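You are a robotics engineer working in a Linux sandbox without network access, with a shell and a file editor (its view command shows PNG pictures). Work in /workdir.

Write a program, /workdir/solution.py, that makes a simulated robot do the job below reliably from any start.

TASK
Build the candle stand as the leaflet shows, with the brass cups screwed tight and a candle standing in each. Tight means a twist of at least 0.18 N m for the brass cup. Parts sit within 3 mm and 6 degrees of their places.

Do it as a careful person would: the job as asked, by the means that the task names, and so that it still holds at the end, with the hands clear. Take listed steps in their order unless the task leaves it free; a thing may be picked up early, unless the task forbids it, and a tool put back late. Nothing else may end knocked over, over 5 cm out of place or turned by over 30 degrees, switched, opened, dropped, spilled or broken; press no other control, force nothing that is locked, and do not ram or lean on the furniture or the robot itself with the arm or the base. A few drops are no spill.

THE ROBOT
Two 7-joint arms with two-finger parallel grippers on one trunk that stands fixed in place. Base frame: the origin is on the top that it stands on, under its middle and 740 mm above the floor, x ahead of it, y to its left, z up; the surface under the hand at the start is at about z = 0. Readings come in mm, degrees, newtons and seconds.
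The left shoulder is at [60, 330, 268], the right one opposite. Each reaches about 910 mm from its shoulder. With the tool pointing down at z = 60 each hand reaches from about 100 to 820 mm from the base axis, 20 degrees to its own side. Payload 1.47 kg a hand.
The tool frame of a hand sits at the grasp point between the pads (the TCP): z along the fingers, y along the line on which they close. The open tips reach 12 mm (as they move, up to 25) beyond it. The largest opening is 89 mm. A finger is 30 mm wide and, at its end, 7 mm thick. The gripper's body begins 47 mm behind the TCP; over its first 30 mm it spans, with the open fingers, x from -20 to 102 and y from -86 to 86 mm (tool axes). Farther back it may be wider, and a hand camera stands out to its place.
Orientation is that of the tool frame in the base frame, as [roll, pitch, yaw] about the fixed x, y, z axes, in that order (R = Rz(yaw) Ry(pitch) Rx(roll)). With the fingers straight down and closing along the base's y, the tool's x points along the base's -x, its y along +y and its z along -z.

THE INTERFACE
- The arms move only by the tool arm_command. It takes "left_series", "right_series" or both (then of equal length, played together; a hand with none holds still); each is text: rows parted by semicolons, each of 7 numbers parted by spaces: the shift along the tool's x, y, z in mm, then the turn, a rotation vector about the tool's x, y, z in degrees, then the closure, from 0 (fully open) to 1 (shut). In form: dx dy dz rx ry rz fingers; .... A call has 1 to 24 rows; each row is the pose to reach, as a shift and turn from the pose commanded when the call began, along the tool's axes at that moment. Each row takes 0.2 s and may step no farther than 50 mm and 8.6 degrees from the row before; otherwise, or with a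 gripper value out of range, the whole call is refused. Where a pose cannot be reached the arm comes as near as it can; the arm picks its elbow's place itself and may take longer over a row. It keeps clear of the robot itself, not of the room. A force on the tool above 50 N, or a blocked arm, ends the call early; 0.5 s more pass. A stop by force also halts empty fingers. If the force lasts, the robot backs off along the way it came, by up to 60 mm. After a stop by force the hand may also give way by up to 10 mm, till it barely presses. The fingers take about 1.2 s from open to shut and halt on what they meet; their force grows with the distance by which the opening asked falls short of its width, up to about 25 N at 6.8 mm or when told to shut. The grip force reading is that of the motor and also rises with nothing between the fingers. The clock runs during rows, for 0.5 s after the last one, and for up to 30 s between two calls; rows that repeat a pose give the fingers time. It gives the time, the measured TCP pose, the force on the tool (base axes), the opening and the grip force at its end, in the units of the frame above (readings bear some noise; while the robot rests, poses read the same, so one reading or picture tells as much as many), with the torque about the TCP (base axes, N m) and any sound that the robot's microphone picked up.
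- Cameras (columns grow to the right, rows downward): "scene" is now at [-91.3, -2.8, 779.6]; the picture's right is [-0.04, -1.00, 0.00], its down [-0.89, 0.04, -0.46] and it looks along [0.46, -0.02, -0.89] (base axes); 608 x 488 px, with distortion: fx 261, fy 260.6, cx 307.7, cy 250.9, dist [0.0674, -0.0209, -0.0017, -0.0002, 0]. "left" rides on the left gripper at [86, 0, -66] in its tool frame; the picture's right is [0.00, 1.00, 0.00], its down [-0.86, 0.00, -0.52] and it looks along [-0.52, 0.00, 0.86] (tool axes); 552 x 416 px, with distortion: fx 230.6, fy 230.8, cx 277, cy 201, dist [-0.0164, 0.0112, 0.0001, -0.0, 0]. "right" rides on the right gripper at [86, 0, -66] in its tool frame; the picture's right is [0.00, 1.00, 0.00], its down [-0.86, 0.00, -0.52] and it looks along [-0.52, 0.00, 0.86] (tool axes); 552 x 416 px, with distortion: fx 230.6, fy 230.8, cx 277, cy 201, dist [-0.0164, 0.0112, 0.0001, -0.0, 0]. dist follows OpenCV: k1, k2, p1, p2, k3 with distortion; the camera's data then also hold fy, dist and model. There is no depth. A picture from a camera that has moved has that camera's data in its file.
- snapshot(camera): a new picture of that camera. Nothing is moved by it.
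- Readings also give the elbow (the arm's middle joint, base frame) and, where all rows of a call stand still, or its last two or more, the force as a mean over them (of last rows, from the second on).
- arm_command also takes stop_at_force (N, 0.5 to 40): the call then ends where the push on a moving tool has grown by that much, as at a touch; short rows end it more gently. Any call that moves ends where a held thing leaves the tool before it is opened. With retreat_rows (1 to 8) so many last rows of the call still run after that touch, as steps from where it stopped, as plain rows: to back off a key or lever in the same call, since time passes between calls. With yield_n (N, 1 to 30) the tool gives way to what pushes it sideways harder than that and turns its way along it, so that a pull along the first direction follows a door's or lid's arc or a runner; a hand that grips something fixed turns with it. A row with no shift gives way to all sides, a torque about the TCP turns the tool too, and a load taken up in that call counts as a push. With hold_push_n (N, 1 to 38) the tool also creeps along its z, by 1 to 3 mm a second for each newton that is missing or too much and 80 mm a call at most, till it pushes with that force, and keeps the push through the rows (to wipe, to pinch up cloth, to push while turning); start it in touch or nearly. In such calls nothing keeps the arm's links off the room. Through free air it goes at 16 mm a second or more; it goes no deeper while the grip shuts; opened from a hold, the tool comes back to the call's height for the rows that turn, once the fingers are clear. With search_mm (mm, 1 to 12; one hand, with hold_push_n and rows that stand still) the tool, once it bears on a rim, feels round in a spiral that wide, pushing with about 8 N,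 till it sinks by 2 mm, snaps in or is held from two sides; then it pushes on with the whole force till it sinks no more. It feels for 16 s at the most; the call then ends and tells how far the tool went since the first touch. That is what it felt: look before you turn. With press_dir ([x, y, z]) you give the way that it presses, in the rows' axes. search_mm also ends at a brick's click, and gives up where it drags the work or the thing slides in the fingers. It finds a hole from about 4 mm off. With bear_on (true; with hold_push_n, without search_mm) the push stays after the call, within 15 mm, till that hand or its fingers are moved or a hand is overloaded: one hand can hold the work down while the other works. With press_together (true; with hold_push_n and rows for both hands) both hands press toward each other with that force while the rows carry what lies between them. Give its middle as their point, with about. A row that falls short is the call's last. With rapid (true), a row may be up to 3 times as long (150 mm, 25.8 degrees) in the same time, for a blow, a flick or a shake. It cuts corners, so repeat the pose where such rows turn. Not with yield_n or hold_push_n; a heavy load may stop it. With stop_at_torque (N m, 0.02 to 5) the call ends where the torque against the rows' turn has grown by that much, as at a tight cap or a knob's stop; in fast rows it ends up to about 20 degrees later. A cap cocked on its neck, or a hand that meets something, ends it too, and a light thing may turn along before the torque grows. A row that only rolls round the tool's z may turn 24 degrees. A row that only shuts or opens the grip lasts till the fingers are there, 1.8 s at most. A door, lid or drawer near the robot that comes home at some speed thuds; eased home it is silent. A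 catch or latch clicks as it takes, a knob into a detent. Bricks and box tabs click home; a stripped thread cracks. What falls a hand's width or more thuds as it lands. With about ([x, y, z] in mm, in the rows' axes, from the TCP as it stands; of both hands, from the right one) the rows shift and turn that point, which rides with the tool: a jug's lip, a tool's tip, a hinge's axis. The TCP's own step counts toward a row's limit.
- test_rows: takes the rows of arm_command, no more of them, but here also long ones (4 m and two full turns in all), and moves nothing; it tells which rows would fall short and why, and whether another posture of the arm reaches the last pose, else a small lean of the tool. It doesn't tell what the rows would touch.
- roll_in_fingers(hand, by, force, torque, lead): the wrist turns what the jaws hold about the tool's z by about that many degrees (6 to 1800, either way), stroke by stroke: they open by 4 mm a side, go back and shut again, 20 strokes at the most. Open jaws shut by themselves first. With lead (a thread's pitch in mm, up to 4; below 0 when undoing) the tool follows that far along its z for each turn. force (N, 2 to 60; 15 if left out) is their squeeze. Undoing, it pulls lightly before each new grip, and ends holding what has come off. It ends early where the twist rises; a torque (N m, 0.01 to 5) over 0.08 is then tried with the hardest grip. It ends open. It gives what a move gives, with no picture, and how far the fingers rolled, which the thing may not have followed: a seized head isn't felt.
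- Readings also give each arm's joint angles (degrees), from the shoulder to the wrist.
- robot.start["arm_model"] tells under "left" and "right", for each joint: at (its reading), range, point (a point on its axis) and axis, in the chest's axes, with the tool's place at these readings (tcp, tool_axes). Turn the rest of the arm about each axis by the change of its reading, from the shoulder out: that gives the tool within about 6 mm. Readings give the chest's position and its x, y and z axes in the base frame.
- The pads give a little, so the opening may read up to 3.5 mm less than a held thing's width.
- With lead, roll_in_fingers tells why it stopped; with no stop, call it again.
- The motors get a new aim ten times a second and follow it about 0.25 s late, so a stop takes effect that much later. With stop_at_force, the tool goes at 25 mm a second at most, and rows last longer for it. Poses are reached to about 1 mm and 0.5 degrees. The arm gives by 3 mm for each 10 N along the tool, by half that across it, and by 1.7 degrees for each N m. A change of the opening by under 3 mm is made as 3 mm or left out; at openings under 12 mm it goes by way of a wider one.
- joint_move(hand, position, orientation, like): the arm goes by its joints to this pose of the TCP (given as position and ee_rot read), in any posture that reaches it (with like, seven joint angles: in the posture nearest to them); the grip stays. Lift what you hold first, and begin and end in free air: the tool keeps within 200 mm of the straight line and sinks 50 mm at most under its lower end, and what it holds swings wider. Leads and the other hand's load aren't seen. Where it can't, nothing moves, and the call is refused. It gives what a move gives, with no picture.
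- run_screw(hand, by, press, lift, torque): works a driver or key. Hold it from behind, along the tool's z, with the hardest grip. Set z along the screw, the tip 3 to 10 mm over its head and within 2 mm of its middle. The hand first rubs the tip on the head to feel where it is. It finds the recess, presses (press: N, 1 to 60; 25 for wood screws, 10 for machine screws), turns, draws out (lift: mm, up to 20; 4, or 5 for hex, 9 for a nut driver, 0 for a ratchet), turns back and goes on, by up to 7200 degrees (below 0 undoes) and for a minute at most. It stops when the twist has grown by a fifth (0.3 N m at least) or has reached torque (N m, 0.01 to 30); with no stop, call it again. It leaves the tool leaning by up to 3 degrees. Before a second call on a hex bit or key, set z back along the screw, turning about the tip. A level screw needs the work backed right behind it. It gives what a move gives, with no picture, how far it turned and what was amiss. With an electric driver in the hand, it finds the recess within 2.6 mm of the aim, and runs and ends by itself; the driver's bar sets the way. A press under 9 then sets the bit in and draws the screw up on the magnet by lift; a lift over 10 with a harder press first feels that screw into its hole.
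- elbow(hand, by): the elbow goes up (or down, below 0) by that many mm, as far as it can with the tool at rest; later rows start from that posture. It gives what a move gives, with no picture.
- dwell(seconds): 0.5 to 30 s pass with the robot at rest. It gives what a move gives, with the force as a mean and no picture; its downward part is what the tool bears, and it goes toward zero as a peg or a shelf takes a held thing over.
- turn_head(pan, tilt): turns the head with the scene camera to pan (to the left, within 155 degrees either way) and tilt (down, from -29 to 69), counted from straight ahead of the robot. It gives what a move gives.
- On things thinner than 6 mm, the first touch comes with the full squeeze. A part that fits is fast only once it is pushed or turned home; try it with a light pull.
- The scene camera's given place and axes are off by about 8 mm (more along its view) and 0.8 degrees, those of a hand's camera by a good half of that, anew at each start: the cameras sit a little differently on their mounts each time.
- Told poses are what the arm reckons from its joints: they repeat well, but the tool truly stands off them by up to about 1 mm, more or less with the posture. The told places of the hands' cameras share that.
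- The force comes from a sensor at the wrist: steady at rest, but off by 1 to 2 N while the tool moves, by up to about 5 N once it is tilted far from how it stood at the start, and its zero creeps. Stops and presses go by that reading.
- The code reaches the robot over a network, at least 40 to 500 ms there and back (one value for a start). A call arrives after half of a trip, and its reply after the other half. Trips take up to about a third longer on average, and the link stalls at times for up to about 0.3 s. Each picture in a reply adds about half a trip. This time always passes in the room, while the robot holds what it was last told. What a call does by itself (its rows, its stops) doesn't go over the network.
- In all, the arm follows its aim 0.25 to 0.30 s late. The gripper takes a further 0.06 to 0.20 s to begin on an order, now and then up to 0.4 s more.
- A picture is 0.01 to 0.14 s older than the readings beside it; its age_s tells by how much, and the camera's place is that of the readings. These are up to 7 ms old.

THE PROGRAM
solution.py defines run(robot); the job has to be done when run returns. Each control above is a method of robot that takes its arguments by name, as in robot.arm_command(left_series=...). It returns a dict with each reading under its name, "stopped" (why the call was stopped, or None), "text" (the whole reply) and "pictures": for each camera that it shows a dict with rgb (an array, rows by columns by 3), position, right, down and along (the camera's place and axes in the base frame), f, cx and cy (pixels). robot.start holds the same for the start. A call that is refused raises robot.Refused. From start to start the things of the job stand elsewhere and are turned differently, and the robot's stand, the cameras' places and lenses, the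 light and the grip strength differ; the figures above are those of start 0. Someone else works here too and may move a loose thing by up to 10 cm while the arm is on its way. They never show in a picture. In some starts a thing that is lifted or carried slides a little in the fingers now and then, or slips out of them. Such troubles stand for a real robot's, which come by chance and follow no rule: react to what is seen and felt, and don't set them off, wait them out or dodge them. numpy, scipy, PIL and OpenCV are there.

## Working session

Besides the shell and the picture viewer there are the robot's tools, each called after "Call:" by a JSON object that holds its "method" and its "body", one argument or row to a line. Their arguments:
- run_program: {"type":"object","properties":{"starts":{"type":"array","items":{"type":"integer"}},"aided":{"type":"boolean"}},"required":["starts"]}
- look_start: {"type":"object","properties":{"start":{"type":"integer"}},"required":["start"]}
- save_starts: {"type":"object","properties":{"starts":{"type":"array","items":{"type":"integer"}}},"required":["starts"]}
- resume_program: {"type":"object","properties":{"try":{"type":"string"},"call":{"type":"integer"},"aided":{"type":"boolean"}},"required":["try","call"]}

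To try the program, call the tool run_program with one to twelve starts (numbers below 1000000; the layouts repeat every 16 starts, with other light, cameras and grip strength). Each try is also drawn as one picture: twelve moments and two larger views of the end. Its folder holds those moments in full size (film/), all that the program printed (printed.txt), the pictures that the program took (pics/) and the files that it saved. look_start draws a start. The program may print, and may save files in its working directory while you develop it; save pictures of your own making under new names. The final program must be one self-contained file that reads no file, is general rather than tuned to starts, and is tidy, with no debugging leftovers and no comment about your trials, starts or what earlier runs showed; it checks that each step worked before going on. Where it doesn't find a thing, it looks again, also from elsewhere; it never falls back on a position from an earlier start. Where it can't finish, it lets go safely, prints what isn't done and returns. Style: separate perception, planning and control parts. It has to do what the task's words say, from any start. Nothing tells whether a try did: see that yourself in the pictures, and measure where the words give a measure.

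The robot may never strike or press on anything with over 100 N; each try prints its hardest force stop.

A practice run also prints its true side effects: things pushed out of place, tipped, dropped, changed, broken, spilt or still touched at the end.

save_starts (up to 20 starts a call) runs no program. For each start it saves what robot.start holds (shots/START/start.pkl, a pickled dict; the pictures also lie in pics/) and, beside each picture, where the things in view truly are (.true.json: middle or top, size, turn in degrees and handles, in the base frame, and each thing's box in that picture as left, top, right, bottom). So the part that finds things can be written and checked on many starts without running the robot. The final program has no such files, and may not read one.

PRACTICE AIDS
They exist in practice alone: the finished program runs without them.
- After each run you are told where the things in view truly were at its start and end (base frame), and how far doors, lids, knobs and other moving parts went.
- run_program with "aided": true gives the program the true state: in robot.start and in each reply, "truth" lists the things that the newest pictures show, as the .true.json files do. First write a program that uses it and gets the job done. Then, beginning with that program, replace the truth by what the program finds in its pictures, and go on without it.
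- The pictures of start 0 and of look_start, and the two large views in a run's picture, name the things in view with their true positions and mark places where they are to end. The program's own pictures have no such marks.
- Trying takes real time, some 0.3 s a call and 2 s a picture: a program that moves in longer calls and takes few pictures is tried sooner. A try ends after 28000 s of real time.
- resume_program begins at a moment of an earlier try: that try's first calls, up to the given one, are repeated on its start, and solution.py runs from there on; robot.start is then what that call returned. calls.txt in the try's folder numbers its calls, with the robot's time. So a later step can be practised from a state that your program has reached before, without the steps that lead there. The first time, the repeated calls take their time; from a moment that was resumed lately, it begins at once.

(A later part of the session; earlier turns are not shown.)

```bash
cd /workdir && cat src/e_plan.py
```

```text
# ======================================================================================
# Planning
# ======================================================================================

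DOWN = np.diag([-1.0, 1.0, -1.0])   # the tool's axes with the fingers straight down
FULL_OPENING = 88.7
APPROACH = 55.0     # length of the last, straight stretch toward a part
LOOK_GAP = 25.0     # how far over its rod a part is held for the last look
STROKE_STEP = 23.0  # roll of one row when screwing


def other_side(side):
    return 'left' if side == 'right' else 'right'


def hand_pose(side, position, heading, lean=0.0):
    """A pose given for the right hand, mirrored for the left; its camera looks toward the heading."""
    mirror = 1 if side == 'right' else -1
    return Pose(np.array(position) * (1, mirror, 1), turn(Z * heading * mirror) @ turn(Y * -lean) @ DOWN)


LOOKOUTS = [((470, -70, 320), 180), ((330, -110, 290), 200, -12), ((470, -330, 320), 180),
            ((400, -230, 300), 110), ((400, -230, 260), 50), ((400, -230, 260), -90)]
OTHER_LOOKOUTS = [((430, -200, 230), 150, -25), ((430, -200, 200), 180, 20), ((420, -30, 260), 90),
                  ((420, -380, 260), 215), ((330, -60, 260), 0), ((440, -350, 260), -20)]
RESTS = [((450, -400, 450), 180), ((340, -400, 300), 180), ((330, -420, 600), 180)]


def line_of_balls(a, b, radius):
    count = int(np.linalg.norm(np.subtract(b, a)) / radius) + 2
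    return np.c_[np.linspace(a, b, count), np.full(count, radius)]


def part_balls(kind, pose):
    """Spheres (x, y, z, radius) that cover a part."""
    if kind == 'candle':
        return np.array([[*pose.apply(Z * z), r] for z, r in [*((z, 12) for z in range(-46, 39, 12)), (48, 9.5), (60, 5)]])
    return np.array([[*pose.p, np.linalg.norm(SHAPES[kind].cloud, axis=1).max()]])


def rod_balls(stand, rod):
    foot = X * ROD_SPOTS[rod]
    return line_of_balls(stand.apply(foot), stand.apply(foot + Z * (ROD_LENGTHS[rod] - 4)), 6.0)


BODY_BALLS = np.vstack([[(0, 0, 5, 60)], line_of_balls((0, 0, 40), (-10, 0, 110), 34),
                        line_of_balls((-120, 0, 95), (50, 0, 95), 34), line_of_balls((-10, 0, 110), (-110, 0, 780), 38)] +
                       [line_of_balls(foot, foot + Z * 290, 64) for foot in ARM_FEET.values()])


def box(xs, ys, zs, frame=Pose()):
    """A box that spans these ranges in a frame: its pose and its half sizes."""
    spans = np.array([xs, ys, zs], float)
    return frame @ Pose(spans.mean(1)), np.abs(spans[:, 1] - spans[:, 0]) / 2


def box_distance(local, half):
    beyond = np.abs(local) - half
    return np.linalg.norm(np.maximum(beyond, 0), axis=-1) + np.minimum(beyond.max(-1), 0)


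def hand_boxes(opening):
    """The middles and half sizes of boxes that cover a hand, in tool axes."""
    tip, pad, knuckle = finger_tip(opening), opening / 2, 54 + 0.36 * opening
    boxes = [box((-24, 24), (-52, 52), (-80, -45)), box((-38, 38), (-45, 45), (-180, -80)),
             box((-57, -30), (-18, 18), (-117, -80)), box((72, 108), (-22, 22), (-96, -63)),
             box((36, 85), (-22, 22), (-125, -85))]
    for s in (-1, 1):
        boxes += [box((-15, 15), (s * pad, s * (pad + 7)), (tip - 10, tip)),
                  box((-15, 15), (s * pad, s * (pad + 13)), (tip - 38, tip - 10)),
                  box((-12, 12), (s * (pad - 3), s * (pad + 30)), (tip - 55, tip - 38)),
                  box((-12, 12), (s * 20, s * knuckle), (-85, tip - 55))]
    return np.array([pose.p for pose, _ in boxes]), np.array([half for _, half in boxes])


def tip_points(opening):
    """Points along the edges of the finger tips, in tool axes."""
    pad = opening / 2
    return block(np.linspace(-15, 15, 5), (-pad - 7, -pad, pad, pad + 7), (finger_tip(opening),))


def ground_gap(board, points):
    """How far points lie over the board or the table, allowing for doubt about the board's edge."""
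    return points[..., 2] - BOARD_TOP * (board.inside(points) > -3)


@dataclass
class Obstacles:
    balls: np.ndarray
    boxes: list
    board: Board
    top: float      # height of the tallest thing on the table

    def box_gap(self, points):
        return np.min([box_distance(pose.local(points), half) for pose, half in self.boxes], axis=0)

    def hand_gap(self, p, R, opening):
        """For each pose of a hand, its distance from the obstacles; below 0 also where it meets the ground."""
        middles, halves = hand_boxes(opening)
        corners = (middles[:, None] + halves[:, None] * block((-1, 1), (-1, 1), (-1, 1))).reshape(-1, 3)
        points = p[:, None] + np.vstack([corners, tip_points(opening)]) @ R.transpose(0, 2, 1)
        gap = self.box_gap(points).min(1)
        local = (self.balls[:, :3] - p[:, None]) @ R
        pose, ball = np.nonzero(np.linalg.norm(local + Z * 75, axis=2) < 160 + self.balls[:, 3])
        np.minimum.at(gap, pose, box_distance(local[pose, ball, None] - middles, halves).min(1) - self.balls[ball, 3])
        return np.where(ground_gap(self.board, points).min(1) < 1.0, -1.0, gap)

    def ball_gap(self, balls):
        """For each set of spheres (n x m x 4), its distance from the obstacles."""
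        centres, radii = balls[..., :3], balls[..., 3]
        apart = cdist(centres.reshape(-1, 3), self.balls[:, :3]) - self.balls[:, 3]
        return (np.minimum(apart.min(1).reshape(radii.shape), self.box_gap(centres)) - radii).min(1)


def obstacles_of(world, idle_arm, but_part=None, but_rod=None, but_stand=False):
    """All that a working arm must keep clear of; before the first survey, a cautious guess."""
    room = world.room or Room(730.0, -540.0, 650.0, (730.0, 0.0, 0.0))
    everywhere = (-2000, 2000)
    boxes = [box((room.far - 20, 2000), everywhere, everywhere), box((-2000, -340), everywhere, everywhere),
             box(everywhere, (-2000, room.right + 20), everywhere), box(everywhere, (room.left + 300, 2000), everywhere)]
    foot, *span = room.leaflet
    if span[1] > span[0]:
        boxes.append(box((-12, 120), (span[0] - 10, span[1] + 10), (-60, 320), Pose([foot, 0, 0], turn(Y * 22))))
    things = [part_balls(s.kind, s.pose) for s in world.loose if s is not but_part]
    if world.stand and not but_stand:
        boxes.append(box((-152, 152), (-44, 44), (-BASE_HEIGHT, 1), world.stand))
        things += [rod_balls(world.stand, rod) for rod in range(3) if rod != but_rod]
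        things += [part_balls(seat.kind, pose) for seat, pose in world.on_stand(world.stand) if seat.rod != but_rod]
    if world.rack:
        boxes.append(box((-89, 89), (-23, 23), (-RACK_TOP, 1), world.rack))
    tops = [pose.p[2] + SHAPES[seat.kind].height / 2 + 10 for seat, pose in world.on_stand(world.stand or Pose())]
    return Obstacles(np.vstack(things + [BODY_BALLS, idle_arm + (0, 0, 0, 15)]), boxes,
                     world.board or Board(Pose(), np.full(2, 2000.0)), max(tops + [160.0]))


class Arm:
    """The kinematics of one arm; its methods take many postures at once."""

    def __init__(self, side, start):
        model = start['arm_model'][side]
        chest = Pose(start['chest position'], nearest_rotation(np.transpose(start['chest axes'])))
        self.side = side
        self.reference, self.limits = np.array(model['at']), np.array(model['range'])
        self.points = chest.apply(model['point'])
        self.axes = np.array([unit(chest.R @ axis) for axis in model['axis']])
        self.tool = chest @ Pose(model['tcp'], nearest_rotation(np.transpose(model['tool_axes'])))

    def frames(self, q):
        """The tool's places and axes, and a point on each joint's axis with that axis."""
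        R, shift, points, axes = np.tile(np.eye(3), (len(q), 1, 1)), np.zeros((len(q), 3)), [], []
        for point, axis, angle in zip(self.points, self.axes, np.radians(q - self.reference).T[..., None, None]):
            points.append(R @ point + shift)
            axes.append(R @ axis)
            skew = np.cross(np.eye(3), axis)
            R = R @ (np.eye(3) + np.sin(angle) * skew + (1 - np.cos(angle)) * (skew @ skew))
            shift = points[-1] - R @ point
        return R @ self.tool.p + shift, R @ self.tool.R, np.stack(points, 1), np.stack(axes, 1)

    def follow(self, q, p, R, rounds=5, elbow_up=False):
        """The postures that the least joint motion from q leads to at these poses, and which of them are valid."""
        for _ in range(rounds):
            at, facing, points, axes = self.frames(q)
            miss = np.c_[(p - at) / 300, Rotation.from_matrix(R @ facing.transpose(0, 2, 1)).as_rotvec(),
                         -np.radians(q[:, 2]) * elbow_up]
            swivel = np.tile(np.eye(7)[:, 2:3] * elbow_up, (len(q), 1, 1))
            gains = np.concatenate([np.cross(axes, at[:, None] - points) / 300, axes, swivel], 2)
            step = np.linalg.solve(gains @ gains.transpose(0, 2, 1) + 2e-4 * np.eye(7), gains @ miss[..., None])[..., 0]
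            q = q + np.degrees(step * np.minimum(1, 0.6 / np.abs(step).max(1, keepdims=True).clip(1e-9)))
        if elbow_up:
            q[:, 6] = (q[:, 6] + 180) % 360 - 180
        spare = np.array([8, 6, 8, 5, 8, 8, 12])
        within = ((q > self.limits[:, 0] + spare) & (q < self.limits[:, 1] - spare)).all(1)
        return q, within & (np.abs(miss).max(1) < 4e-3) & (q[:, 3] > 36)

    def reach(self, p, R):
        """The postures with the elbow up that reach these poses, and which of them are valid."""
        wrist = p - 200 * R[:, :, 2] - self.points[0]
        q = np.tile([0.0, 0, 0, 115, 0, 70, 0], (len(p), 1))
        q[:, 0] = np.degrees(np.arctan2(wrist[:, 1], wrist[:, 0])) * self.axes[0, 2]
        _, facing, _, axes = self.frames(q)
        q[:, 6] = (Rotation.from_matrix(R @ facing.transpose(0, 2, 1)).as_rotvec(degrees=True) * axes[:, 6]).sum(1)
        return self.follow(q, p, R, rounds=14, elbow_up=True)

    def posture(self, pose):
        q, valid = self.reach(pose.p[None], pose.R[None])
        return q[0] if valid[0] else None

    def pose(self, q):
        p, R, _, _ = self.frames(q[None])
        return Pose(p[0], R[0])

    def balls(self, q, whole=False):
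        """Spheres that cover the moving links, or the hand as well."""
        p, R, points, axes = self.frames(q)
        shoulder, upper, elbow, wrist, flange = (points[:, k] for k in (1, 2, 3, 4, 6))
        corner = wrist - axes[:, 4] * ((wrist - elbow) * axes[:, 4]).sum(1, keepdims=True)
        spheres = [(shoulder + (upper - shoulder) * 0.75, 65), (upper, 65), (elbow, 72), (corner, 58), (wrist, 60)]
        spheres += [(corner + (wrist - corner) * k, 52) for k in (0.2, 0.4, 0.6, 0.8)]
        spheres += [(flange - R[:, :, 2] * k, 48) for k in (30, 70, 110)]
        if whole:
            spheres += [(p + R @ np.array(at, float), r) for at, r in (((0, 0, -15), 60), ((0, 0, -85), 80), ((85, 0, -85), 40))]
        return np.stack([np.c_[centre, np.full(len(q), radius)] for centre, radius in spheres], 1)

    def gap(self, q, obstacles, opening, load=None):
        """For each posture, the distance from the obstacles of the arm, its hand and a load (spheres in tool axes)."""
        p, R, _, _ = self.frames(q)
        gap = np.minimum(obstacles.hand_gap(p, R, opening), obstacles.ball_gap(self.balls(q)))
        if load is None:
            return gap
        carried = np.dstack([p[:, None] + load[:, :3] @ R.transpose(0, 2, 1), np.tile(load[:, 3], (len(q), 1))])
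        return np.minimum(gap, obstacles.ball_gap(carried))


def waypoints(arm, first, last, top):
    """Postures with the fingers down, round about the way between two places."""
    home = np.array([380, 0.4 * arm.points[0, 1], max(first[2], last[2], top + 110)])
    places = [place + shift for place in (first, last, (first + last) / 2, (first + home) / 2, (last + home) / 2, home)
              for shift in (0 * Z, 80 * Z, 160 * Z, 70 * X, -70 * X, 70 * Y, -70 * Y)]
    turns = [turn(Z * heading) @ DOWN for heading in range(0, 360, 40)]
    q, valid = arm.reach(np.repeat(places, len(turns), 0), np.tile(turns, (len(places), 1, 1)))
    return q[valid]


def route(arm, start, goal, obstacles, opening, load=None, barred=()):
    """Postures, ending with the goal, between which the arm can swing freely; or None."""
    def free(a, b):
        if any(np.abs(a - x).max() < 5 and np.abs(b - y).max() < 5 for x, y in barred):
            return False
        q = np.linspace(a, b, int(np.abs(b - a).max() / 3) + 3)
        path, gap = arm.frames(q)[0], arm.gap(q, obstacles, opening, load)
        wide = np.linalg.norm(np.cross(path - path[0], unit(path[-1] - path[0])), axis=1).max() > 160
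        sinks = path[:, 2].min() < min(path[0, 2], path[-1, 2]) - 35
        return not wide and not sinks and gap.min() > min(12, gap[0] - 2, gap[-1] - 2)

    if free(start, goal):
        return [goal]
    vias = waypoints(arm, arm.pose(start).p, arm.pose(goal).p, obstacles.top)
    postures = np.vstack([start, goal, vias[arm.gap(vias, obstacles, opening, load) > 12]])
    costs = 120 + cdist(postures, postures, 'minkowski', p=2, w=(4, 4, 2, 2, 1, 1, 0.3)) ** 1.15
    tried = np.zeros(costs.shape, bool)
    for _ in range(600):
        lengths, following = dijkstra(costs, indices=1, return_predecessors=True)
        if np.isinf(lengths[0]):
            break
        way = [0]
        while way[-1] != 1:
            way.append(following[way[-1]])
        for i, j in itertools.pairwise(way):
            if not tried[i, j] and not free(postures[i], postures[j]):
                costs[i, j] = costs[j, i] = np.inf
                break
            tried[i, j] = True
        else:
            return list(postures[way[1:]])
    return None


@dataclass
class Dive:
    """A way down to a goal: from a hover at cruising height by way of a pose near the goal."""
    cost: float
    hover: Pose
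    near: Pose
    goal: Pose
    posture: np.ndarray     # at the hover


def plan_dives(arm, goals, backs, obstacles, opening, hang, now, margin=2.0):
    """Rates the dives to some goals, which are approached from goal + back; None where there is no way.

    hang is how far the hand and its load reach below the TCP; now is the arm's present posture.
    """
    p, R = np.array([goal.p for goal in goals]), np.array([goal.R for goal in goals])
    near = p + backs
    hover = np.c_[near[:, :2], np.maximum(near[:, 2] + 20, obstacles.top + 25 + hang)]
    q, valid = arm.reach(hover, R)
    postures, gap = q, arm.gap(q, obstacles, opening)
    cost = np.abs(q[:, 6]) / 150 + np.abs(q - now).max(1) / 200 + np.abs(q[:, 4]) / 90
    for place in [hover + (near - hover) * k for k in (0.34, 0.67, 1)] + [near + (p - near) * k for k in (0.4, 0.7, 1)]:
        q, reached = arm.follow(q, place, R)
        valid &= reached
        gap = np.minimum(gap, arm.gap(q, obstacles, opening))
    cost += 4 * np.clip(1 - gap / 16, 0, 1) ** 2 + np.clip(q[:, 3] - 155, 0, 30) / 8 + np.clip(110 - q[:, 3], 0, 90) / 40
    cost += np.clip(15 - np.abs(q[:, 5]), 0, 15) / 10
    cost += np.clip(240 - np.linalg.norm((p - ARM_FEET[other_side(arm.side)])[:, :2], axis=1), 0, 100) / 6
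    return [Dive(cost[k], Pose(hover[k], R[k]), Pose(near[k], R[k]), goals[k], postures[k])
            if valid[k] and gap[k] > margin else None for k in range(len(goals))]


@dataclass
class Hold:
    """Where a part can be held: the height along its axis that the pads close on, and its width there."""
    line: float
    width: float
    band: tuple = (-np.inf, np.inf)     # heights that the pads must keep between


HOLDS = {'knob': [Hold(-8.5, 36)], 'ball': [Hold(0, 40)], 'disc': [Hold(0, 48)], 'candle': [Hold(25, 22, (-10, np.inf))],
         'cup': [Hold(12, 29, (-2.5, np.inf)), Hold(-13, 17.4, (-np.inf, -8.5))]}
MOST_TOOL_LEAN = 55.0


@dataclass
class Grasp:
    cost: float
    tool: Pose
    grip: Pose      # the part in tool axes
    width: float

    @property
    def opening(self):
        return self.width + 18


def pad_grips(hold, pitch):
    """The poses of a tool, in a part's frame, that hold it at this pitch, with their costs; best first."""
    R, tip, grips = turn(Y * pitch) @ DOWN, finger_tip(hold.width), []
    for aside, inset in itertools.product((0, -4, 4, -8, 8, -10, 10), (14, 11, 8.5, 7, 6, 5, 4)):
        tool = Pose(Z * hold.line - R @ (aside, 0, tip - inset), R)
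        heights = tool.apply(block((-15, 15), (0,), (tip,)))[:, 2]
        if hold.band[0] < heights.min() and heights.max() < hold.band[1]:
            firmness = min(inset, 15 - abs(aside))
            grips.append((0.5 * max(0, 6 - firmness) + 0.08 * (14 - inset) + 0.2 * abs(aside), tool))
    return sorted(grips, key=lambda grip: grip[0])


def grasps(part, board):
    """The ways to take a loose part that keep the fingers off the ground, best first."""
    found = []
    for end in (1, -1) if SHAPES[part.kind].two_way else (1,):
        axis = end * part.pose.axis
        tilt = angle_between(axis, Z)
        frame = turn(Z * np.degrees(np.arctan2(axis[1], axis[0]))) @ turn(Y * tilt)
        pitches = [p for p in (*np.arange(-180, 180, 7.5), tilt, -tilt) if abs(p) <= 90 or not SHAPES[part.kind].two_way]
        for hold, pitch in itertools.product(HOLDS[part.kind], set(pitches)):
            grips = pad_grips(hold, pitch) if abs(abs(pitch) - tilt) <= MOST_TOOL_LEAN else []
            tips = np.vstack([tip_points(hold.width), tip_points(hold.width + 18)])
            tips = np.array([tool.apply(tips) for _, tool in grips])
            for spin in range(0, 360, 15) if grips else ():
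                body = Pose(part.pose.p, frame @ turn(Z * spin))
                R = body.R @ grips[0][1].R
                lean = angle_between(R[:, 2], -Z)
                fits = np.flatnonzero(ground_gap(board, body.apply(tips)).min(1) > 2.2) if lean <= MOST_TOOL_LEAN else []
                shallow = [k for k in fits if grips[k][0] > grips[fits[0]][0] + 0.55 and grips[k][1].p[0] == grips[fits[0]][1].p[0]]
                for cost, tool in (grips[k] for k in [*fits[:1], *shallow[:1]]):
                    cost += 0.05 * lean + 0.08 * abs(pitch) + 1.5 * (abs(pitch) > 1) + 3 * abs(R[2, 1])
                    found.append(Grasp(cost, body @ tool, tool.inverse(), hold.width))
    return sorted(found + end_grasps(part, board), key=lambda grasp: grasp.cost)


def end_grasps(part, board):
    """The ways to take a lying part by its two ends, which serve only to move it to a better place."""
    height, found = SHAPES[part.kind].height, []
    if part.kind == 'candle' or abs(part.pose.tilt - 90) > 35:
        return []
    for spin, end in itertools.product(range(0, 360, 15), (1, -1)):
        R = turn(Z * spin) @ np.column_stack([Y * end, Z * end, X])
        tool = Pose(R[:, 2] * (9 - finger_tip(height)), R)
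        lean = angle_between((part.pose @ tool).axis, -Z)
        if lean < 40 and ground_gap(board, (part.pose @ tool).apply(tip_points(height + 18))).min() > 2:
            found.append(Grasp(9 + 0.05 * lean, part.pose @ tool, tool.inverse(), height))
    return found


def way_in(tool):
    """The offset from which a tool approaches a part: from above, but never across the fingers."""
    across = tool.R[:, 1]
    return APPROACH * unit(Z - across * across[2])


def way_to(kind, tool):
    return way_in(tool) * (1.3 if kind == 'candle' else 1.0)


def off_ground(board, tool, width):
    """A tool pose, raised as far as its fingers need to keep off the ground when they close on this width."""
    tips = tool.apply(np.vstack([tip_points(width), tip_points(width + 18)]))
    return tool.shifted(Z * max(0.0, 2 - ground_gap(board, tips).min()))


def gripped(tool, part, planned):
    """How a part lies in tool axes once the fingers have closed on it, centred it and squared it."""
    axis = part.pose.axis @ tool.R
    axis = planned.axis if abs(planned.axis[1]) > 0.5 else unit(axis * (1, 0, 1)) * np.sign(axis @ planned.axis)
    return Pose(tool.local(part.pose.p) * (1, 0, 1), swing(planned.axis, axis) @ planned.R)


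def pitch_of(grip):
    return angle_between(grip.axis, -Z)


def can_seat(kind, grip):
    """Whether a part can go to its seat with this grip; a cup must lie on the tool's axis to be screwed."""
    if kind == 'cup':
        return pitch_of(grip) < 4 and abs(grip.p[0]) < 2.5
    return pitch_of(grip) <= MOST_TOOL_LEAN


def hang_of(kind):
    return 100.0 if kind == 'candle' else 45.0


def release_height(seat, grip, width):
    """How far above its seat a bead must be let go, so that the hand keeps off the rod and the stack.

    A candle is lowered till it stands.
    """
    if seat.kind not in BEADS:
        return -3.0 * (seat.kind == 'candle')
    half, (middles, halves) = SHAPES[seat.kind].height / 2, hand_boxes(width)
    lowest = max(0.5, 2 - half - grip.local(tip_points(width))[:, 2].min())
    rod = np.arange(0, seat.entry, 1.0)
    touches = box_distance(grip.apply(np.outer(rod - half, Z))[:, None] - middles, halves).min(1) < 8
    return max(lowest, seat.entry - rod[touches.argmax()]) if touches.any() else lowest


def plan_seating(arm, world, seat, grip, width, obstacles, now):
    """The dives that bring a part, held with this grip, to its seat; best first."""
    if not can_seat(seat.kind, grip):
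        return []
    home, lift = world.seat_pose(seat), release_height(seat, grip, width)
    goals = [home @ Pose(Z * lift, turn(Z * spin)) @ grip.inverse() for spin in range(0, 360, 15)]
    dives = plan_dives(arm, goals, home.axis * (seat.entry - lift + LOOK_GAP), obstacles, width + 14, hang_of(seat.kind), now)
    dives = [dive for dive in dives if dive]
    for dive in dives:
        dive.cost += abs(dive.posture[6]) / 25 * (seat.kind == 'cup')
    return sorted(dives, key=lambda dive: dive.cost)


def free_spots(world, obstacles, kind):
    """Places in the middle of the board where a part can be put down, roomiest first."""
    spots = world.board.pose.apply(block(np.arange(-280, 281, 20), np.arange(-120, 121, 20), (25,)))
    room = obstacles.ball_gap(np.c_[spots, np.zeros(len(spots))][:, None])
    merit = np.minimum(room, 75) - np.abs(spots[:, 1]) / 25 - np.abs(spots[:, 0] - 370) / 25
    return [spots[k] for k in np.argsort(-merit)[:12:4] if room[k] > SHAPES[kind].radius + 12]


RESTING_TILTS = {'ball': (0, 39, 60, 80)}   # it has facets; other parts stand or lie


def plan_set_down(arm, world, kind, grip, width, obstacles, now):
    """The dives that put a held part down on the board, as nearly upright as the grip allows; best first."""
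    shape, spots = SHAPES[kind], free_spots(world, obstacles, kind)
    for tilt in RESTING_TILTS.get(kind, (0, 90)):
        attitudes = [turn(Y * tilt) @ turn(Z * roll) for roll in range(0, 360, 5)]
        attitude = min(attitudes, key=lambda R: (R @ grip.inverse().axis)[2])
        if angle_between(attitude @ grip.inverse().axis, -Z) > MOST_TOOL_LEAN + 3 or not spots:
            continue
        goals = [off_ground(world.board, world.board.resting(shape, spot, turn(Z * spin) @ attitude) @ grip.inverse(), width)
                 for spot in spots for spin in range(0, 360, 30)]
        dives = [dive for dive in plan_dives(arm, goals, Z * APPROACH, obstacles, width + 14, hang_of(kind), now) if dive]
        if dives:
            return sorted(dives, key=lambda dive: dive.cost)
    return []


@dataclass
class Fetch:
    """How to take a part; unless direct, it has to be put down and taken anew before it can be seated."""
    cost: float
    side: str
    rest: int       # where the other arm waits
    part: Sighting
    grasp: Grasp
    dive: Dive
    direct: bool


def plan_fetch(arm, world, part, seat, idle_arm, rest, now, barred):
    """The best way for one arm to take a part for a seat, or None. Barred are tool poses that did not work."""
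    picking = obstacles_of(world, idle_arm, but_part=part)
    seating = obstacles_of(world, idle_arm, but_part=part, but_rod=seat.rod)
    options = [g for g in grasps(part, world.board) if not any(
        np.linalg.norm(g.tool.p - pose.p) < 25 and np.linalg.norm(turn_vector(g.tool.R @ pose.R.T)) < 20 for pose in barred)]
    doubt = 5 * sum(np.linalg.norm(pose.p - part.pose.p) < 50 for pose in barred)
    onward, best = {}, None

    def onward_cost(grasp):
        key = tuple(np.round([*grasp.grip.p, *grasp.grip.axis], 1))
        if key not in onward:
            dives = plan_seating(arm, world, seat, grasp.grip, grasp.width, seating, now)
            if dives:
                onward[key] = dives[0].cost, True
            else:
                dives = plan_set_down(arm, world, part.kind, grasp.grip, grasp.width, picking, now)
                onward[key] = dives[0].cost + 10 if dives else np.inf, False
        return onward[key]

    for _, group in itertools.groupby(enumerate(options), lambda option: option[0] // 48):
        group = [grasp for _, grasp in group]
        if best and group[0].cost + 1.5 > best.cost:
            break
        backs = np.array([way_to(part.kind, g.tool) for g in group])
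        opening = max(g.opening for g in group)
        for grasp, dive in zip(group, plan_dives(arm, [g.tool for g in group], backs, picking, opening, hang_of(part.kind), now)):
            if dive and (best is None or grasp.cost + dive.cost < best.cost):
                cost, direct = onward_cost(grasp)
                cost += grasp.cost + dive.cost
                if cost < (best.cost if best else np.inf):
                    best = Fetch(cost, arm.side, rest, part, grasp, dive, direct)
    return best and replace(best, cost=best.cost + doubt)


def plan_stroke(arm, q, obstacles, opening):
    """How far the hand may roll back and forth from this posture to screw."""
    start, counts = arm.pose(q), []
    for way in (-1, 1):
        posture, count = q[None], 0
        while count < 12:
            R = start.R @ turn(Z * way * STROKE_STEP * (count + 1))
            posture, valid = arm.follow(posture, start.p[None], R[None])
            if not valid[0] or abs(posture[0, 6]) > 150 or arm.gap(posture, obstacles, opening)[0] < 5:
                break
            count += 1
        counts.append(count)
    back = min(counts[0], max(6, 12 - counts[1]))
    return STROKE_STEP * back, STROKE_STEP * min(counts[1], 12 - back)


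def rod_feet(stand):
    return stand.apply(np.outer(ROD_SPOTS, X))


def stands_firmly(world):
    """Whether the stand is level and will not tip when its rods are pressed on."""
    if world.stand.tilt > 0.1:
        return False
    if world.stand.p[2] < BASE_HEIGHT + BOARD_TOP / 2:
        return True
    overhang = -world.board.inside(rod_feet(world.stand)).min()
    return 7 * (overhang + 3) < world.board.inside(world.stand.p)


def level_places(world):
    """Poses near by in which the stand lies flat on the board, clear of the loose parts; best first."""
    balls = np.vstack([part_balls(s.kind, s.pose) for s in world.loose] + [BODY_BALLS])
    flat = swing(world.stand.axis, Z) @ world.stand.R
    half = np.array([BASE_LENGTH / 2, BASE_WIDTH / 2, 500])

    def room(pose):
        return (box_distance(pose.local(balls[:, :3]), half) - balls[:, 3]).min()

    def moved(shift, spin):
        return Pose([*world.stand.p[:2] + shift, BOARD_TOP + BASE_HEIGHT], turn(Z * spin) @ flat)

    found = []
    for *shift, spin in itertools.product(range(-120, 121, 6), range(-72, 73, 12), range(-48, 49, 6)):
        place = moved(shift, spin)
        inside = world.board.inside(rod_feet(place)).min()
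        if inside > 10 and room(place) > 6:
            cost = np.hypot(*shift) / 12 + abs(spin) / 10 + max(0, 45 - inside) / 12 + max(0, 35 - room(place)) / 6
            found.append((cost, shift, spin))
    passable = (moved(shift, spin) for _, shift, spin in sorted(found) if
                min(room(moved(np.multiply(shift, k), spin * k)) for k in (0.25, 0.5, 0.75)) > min(5, room(world.stand) - 1))
    return list(itertools.islice(passable, 5))


STAND_GRIP = Pose(Z * (ROD_LENGTHS[1] - 24), DOWN)    # the tool, in the stand's frame, when it holds the middle rod


def plan_stand_move(arm, world, place, obstacles, now):
    """A dive to the middle rod from which the stand can be carried to a place, or None."""
    grips = [Pose(R=turn(Z * spin)) @ STAND_GRIP for spin in range(0, 360, 15)]
    back = world.stand.axis * APPROACH
    taking = plan_dives(arm, [world.stand @ grip for grip in grips], back, obstacles, 30, 30, now)
    leaving = plan_dives(arm, [place @ grip for grip in grips], Z * APPROACH, obstacles, 30, 30, now)
    pairs = [(a, b) for a, b in zip(taking, leaving) if a and b and abs(a.posture[6] - b.posture[6]) < 120]
    return min(pairs, key=lambda pair: pair[0].cost + pair[1].cost, default=None)


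def aligned(tool, grip, place, axis):
    """The pose nearest to this one in which a tool holds its part at a place, along an axis."""
    part = tool @ grip
    return Pose(place, swing(part.axis, axis) @ part.R) @ grip.inverse()
```

```bash
cd /workdir && cat src/a_common.py src/f_control.py
```

```text
"""Builds the candle stand: beads threaded on three rods, brass cups screwed on, candles set in.

Lengths are in mm and angles in degrees, in the robot's base frame unless said otherwise.
"""
import copy
import itertools
from dataclasses import dataclass, field, replace

import cv2
import numpy as np
from scipy.optimize import least_squares
from scipy.sparse.csgraph import dijkstra
from scipy.spatial.distance import cdist
from scipy.spatial.transform import Rotation

# ======================================================================================
# Geometry
# ======================================================================================

X, Y, Z = np.eye(3)


def unit(v):
    return v / max(np.linalg.norm(v), 1e-9)


def turn(vector):
    """Rotation matrix of a rotation vector."""
    return cv2.Rodrigues(np.radians(np.asarray(vector, float)))[0]


def turn_vector(matrix):
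    return Rotation.from_matrix(matrix).as_rotvec(degrees=True)


def angle_between(a, b):
    return float(np.degrees(np.arccos(np.clip(unit(a) @ unit(b), -1, 1))))


def swing(a, b):
    """The shortest rotation that takes direction a to direction b."""
    normal = np.cross(a, b)
    if np.linalg.norm(normal) < 1e-6:
        normal = np.cross(a, X if abs(a[0]) < 0.9 else Y)
    return turn(unit(normal) * angle_between(a, b))


def nearest_rotation(matrix):
    u, _, vt = np.linalg.svd(np.asarray(matrix, float))
    return u @ vt


class Pose:
    """A frame: its origin p and its axes, the columns of R."""

    def __init__(self, p=(0, 0, 0), R=np.eye(3)):
        self.p = np.array(p, float)
        self.R = R

    def __matmul__(self, other):
        return Pose(self.apply(other.p), self.R @ other.R)

    def apply(self, points):
        return np.asarray(points, float) @ self.R.T + self.p

    def local(self, points):
        return (np.asarray(points, float) - self.p) @ self.R

    def inverse(self):
        return Pose(-self.p @ self.R, self.R.T)

    def shifted(self, by):
        return Pose(self.p + by, self.R)

    def nudged(self, step):
        """Shifted by step[:3] and turned about its own origin by step[3:]."""
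        return Pose(self.p + step[:3], turn(step[3:]) @ self.R)

    @property
    def axis(self):
        return self.R[:, 2]

    @property
    def tilt(self):
        return angle_between(self.axis, Z)


def lathe(*profile):
    """Points on a turned body with this (radius, height) profile."""
    a = np.linspace(0, 2 * np.pi, 40, endpoint=False)
    return np.vstack([np.c_[r * np.cos(a), r * np.sin(a), np.full(len(a), z)] for r, z in profile])


def block(xs, ys, zs):
    return np.array(list(itertools.product(xs, ys, zs)), float)


# ======================================================================================
# The kit
# ======================================================================================

@dataclass
class Shape:
    """A body made of convex pieces; a part lies about its middle, with its bore along z."""
    paint: str
    pieces: list            # point clouds
    height: float = 0.0
    radius: float = 0.0
    bore: tuple = None      # radius and height of the dark opening on top
    two_way: bool = False   # either end may be up

    def __post_init__(self):
        self.cloud = np.vstack(self.pieces)

    def moved(self, by):
        return Shape(self.paint, [piece + by for piece in self.pieces])


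SHAPES = {
    'knob': Shape('pine', [lathe((11, -17), (17.3, -13.5), (18.2, -8.5), (16.5, -3.5), (10, 1)),
                           lathe((10, 1), (8.7, 6.5)), lathe((8.7, 6.5), (11.7, 12.5), (11.6, 15.3), (8.5, 17))],
                  34, 18, (4.6, 15.6)),
    'ball': Shape('grey', [lathe((7, -18), (15.2, -13), (18.9, -6.5), (20, 0), (18.9, 6.5), (15.2, 13), (7, 18))],
                  36, 20, (4.55, 17.1), True),
    'disc': Shape('grey', [lathe((17, -10), (23.2, -5.2), (24, 0), (23.2, 5.2), (17, 10))], 20, 24, (4.55, 9.1), True),
    'cup': Shape('brass', [lathe((8.7, -18), (8.7, -8)), lathe((12, -8), (19.8, -4.7), (19.8, -3.7)),
                           lathe((13.4, -5), (13.4, 15), (14.5, 16.6))], 36, 20, (12.25, 16.6)),
    'candle': Shape('red', [lathe((11, -55), (11, 38), (8.3, 50), (2.5, 56))], 110, 11),
}
BEADS = ('knob', 'ball', 'disc')
BOARD_TOP = 9.0
RACK_TOP, RACK_DEPTH = 29.0, 16.0
CUP_DEPTH = 20.0
THREAD_PITCH = 1.25

# The stand's frame lies in the middle of the base's top face, with x along the row of rods.
BASE_LENGTH, BASE_WIDTH, BASE_HEIGHT = 300.0, 85.0, 28.0
ROD_SPOTS = (-100.0, 0.0, 100.0)
ROD_LENGTHS = (79.0, 119.0, 79.0)
BASE = Shape('dark', [np.vstack([block((-147.5, 147.5), (-40, 40), (0, -28)),
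                                 block((-150, 150), (-40, 40), (-2.5, -25.5)),
                                 block((-147.5, 147.5), (-42.5, 42.5), (-2.5, -25.5))])])


@dataclass(frozen=True)
class Seat:
    """A part's place on the stand: its rod, and how high its lower end stands over the base."""
    kind: str
    rod: int
    foot: float

    @property
    def head(self):
        return self.foot + SHAPES[self.kind].height

    @property
    def middle(self):
        return np.array([ROD_SPOTS[self.rod], 0.0, (self.foot + self.head) / 2])

    @property
    def entry(self):
        """How far above this place the part first meets its rod, or a candle its cup."""
        return CUP_DEPTH if self.kind == 'candle' else ROD_LENGTHS[self.rod] - self.foot

    def __str__(self):
        return f"{self.kind} on the {'middle' if self.rod == 1 else 'outer'} rod"


def leaflet_seats():
    """The places of all parts, in the leaflet's order; within a step the outer rods come first."""
    steps = [('knob', 0), ('knob', 2), ('knob', 1), ('ball', 0), ('ball', 2), ('disc', 1), ('ball', 1), ('disc', 1),
             ('cup', 0), ('cup', 2), ('cup', 1), ('candle', 0), ('candle', 2), ('candle', 1)]
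    seats, tops = [], [0.0, 0.0, 0.0]
    for kind, rod in steps:
        seats.append(Seat(kind, rod, tops[rod] - CUP_DEPTH * (kind == 'candle')))
        tops[rod] = seats[-1].head
    return seats


# ======================================================================================
# Control
# ======================================================================================

class Setback(Exception):
    """A step did not work out, so the job has to look again."""

    def __init__(self, reason, survey=False):
        super().__init__(reason)
        self.survey = survey


class Link:
    """The robot and its latest readings."""

    def __init__(self, robot):
        self.robot, self.readings = robot, robot.start

    def call(self, control, **arguments):
        """Runs a control; returns why it was stopped, or None."""
        self.readings = getattr(self.robot, control)(**arguments)
        log_call(self, control, arguments)  #DEV
        return self.readings['stopped']


class Hand:
    """The moves of one hand. Its aim is the pose last commanded, from which the rows of a call count."""

    def __init__(self, link, side):
        self.link, self.side = link, side
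        self.aim, self.closure = self.pose, 0.0

    def reading(self, name):
        return np.array(self.link.readings[f'{self.side}_{name}'], float)

    @property
    def pose(self):
        return Pose(self.reading('position'), Rotation.from_euler('xyz', self.reading('ee_rot'), degrees=True).as_matrix())

    @property
    def posture(self):
        return self.reading('joint angles')

    @property
    def opening(self):
        return float(self.reading('width'))

    def snapshot(self):
        reply = self.link.robot.snapshot(camera=self.side)
        log_shot(self, reply)  #DEV
        return Shot(reply['pictures'][self.side], self.pose, self.opening)

    def row_to(self, goal):
        return np.r_[self.aim.local(goal.p), turn_vector(self.aim.R.T @ goal.R)]

    def series(self, rows):
        text = '; '.join(' '.join(f'{value:.3f}' for value in (*row, self.closure)) for row in rows)
        return {f'{self.side}_series': text}

    def run(self, rows, **options):
        """Plays some rows; returns why they were stopped, or None."""
        stopped = self.link.call('arm_command', **self.series(rows), **options)
        self.aim = self.aim @ Pose().nudged(rows[-1])
        if stopped or 'yield_n' in options or np.linalg.norm(self.aim.p - self.pose.p) > 8:
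            self.aim = self.pose
        return stopped

    def can_reach(self, poses):
        reply = self.link.robot.test_rows(**self.series([self.row_to(pose) for pose in poses]))
        log('test', reply['text'][:200])  #DEV
        return f'{self.side} hand would fall short' not in reply

    def glide(self, goal, step=28.0, **options):
        """Goes straight toward a goal; returns why it was stopped, or None."""
        whole = self.row_to(goal)
        count = int(max(np.linalg.norm(whole[:3]) / step, np.linalg.norm(whole[3:]) / 7)) + 1
        for left in range(count, 0, -24):
            row = self.row_to(goal) / left
            stopped = self.run([row * k for k in range(1, min(left, 24) + 1)], **options)
            if stopped:
                return stopped
        return None

    def move(self, goal, **options):
        """Goes straight to a goal that nothing should keep it from."""
        stopped = self.glide(goal, **options)
        if stopped or np.linalg.norm(self.pose.p - goal.p) > 4:
            raise Setback(f'the {self.side} hand did not get through ({stopped})')

    def swing(self, pose, posture):
        """Goes to a pose by the joints."""
        angles = Rotation.from_matrix(pose.R).as_euler('xyz', degrees=True)
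        stopped = self.link.call('joint_move', hand=self.side, position=pose.p.tolist(), orientation=angles.tolist(),
                                 like=posture.tolist())
        self.aim = pose
        if stopped or np.linalg.norm(self.pose.p - pose.p) > 6:
            self.aim = self.pose
            raise Setback(f'the {self.side} arm did not get through ({stopped})')

    def open_to(self, opening):
        self.closure = float(np.clip(1 - opening / FULL_OPENING, 0, 1))
        self.run([np.zeros(6)])

    def shut(self):
        self.open_to(0.0)

    def stir(self, down, radius, rows):
        """Presses lightly down while the tool spirals out and back, so that a hole near by can take the part."""
        across, steps = swing(Z, -down), np.arange(1, rows + 1)
        reach = radius * np.minimum(1, steps / 3) * (steps < rows)
        shifts = np.c_[reach * np.cos(steps * np.pi / 4), reach * np.sin(steps * np.pi / 4), 0 * steps] @ across.T
        self.run(np.c_[shifts @ self.aim.R, np.zeros((rows, 3))], hold_push_n=3, yield_n=2,
                 press_dir=(down @ self.aim.R).tolist())

    def roll(self, angle, sink, **options):
        """Rolls about the tool's z and goes along it; returns how far it rolled and why it was stopped, or None."""
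        before, count = self.aim, int(np.ceil(max(1, abs(angle) / STROKE_STEP, min(abs(angle) / 8, abs(sink) * 4))))
        stopped = self.run(np.outer(np.arange(1, count + 1) / count, (0, 0, sink, 0, 0, angle)), **options)
        if stopped:
            angle = np.sign(angle) * ((np.sign(angle) * turn_vector(before.R.T @ self.aim.R)[2] + 30) % 360 - 30)
        return angle, stopped

    def twist(self):
        """The torque with which the hand turns something about the tool's z."""
        return -float(self.reading('torque') @ self.aim.axis)
```

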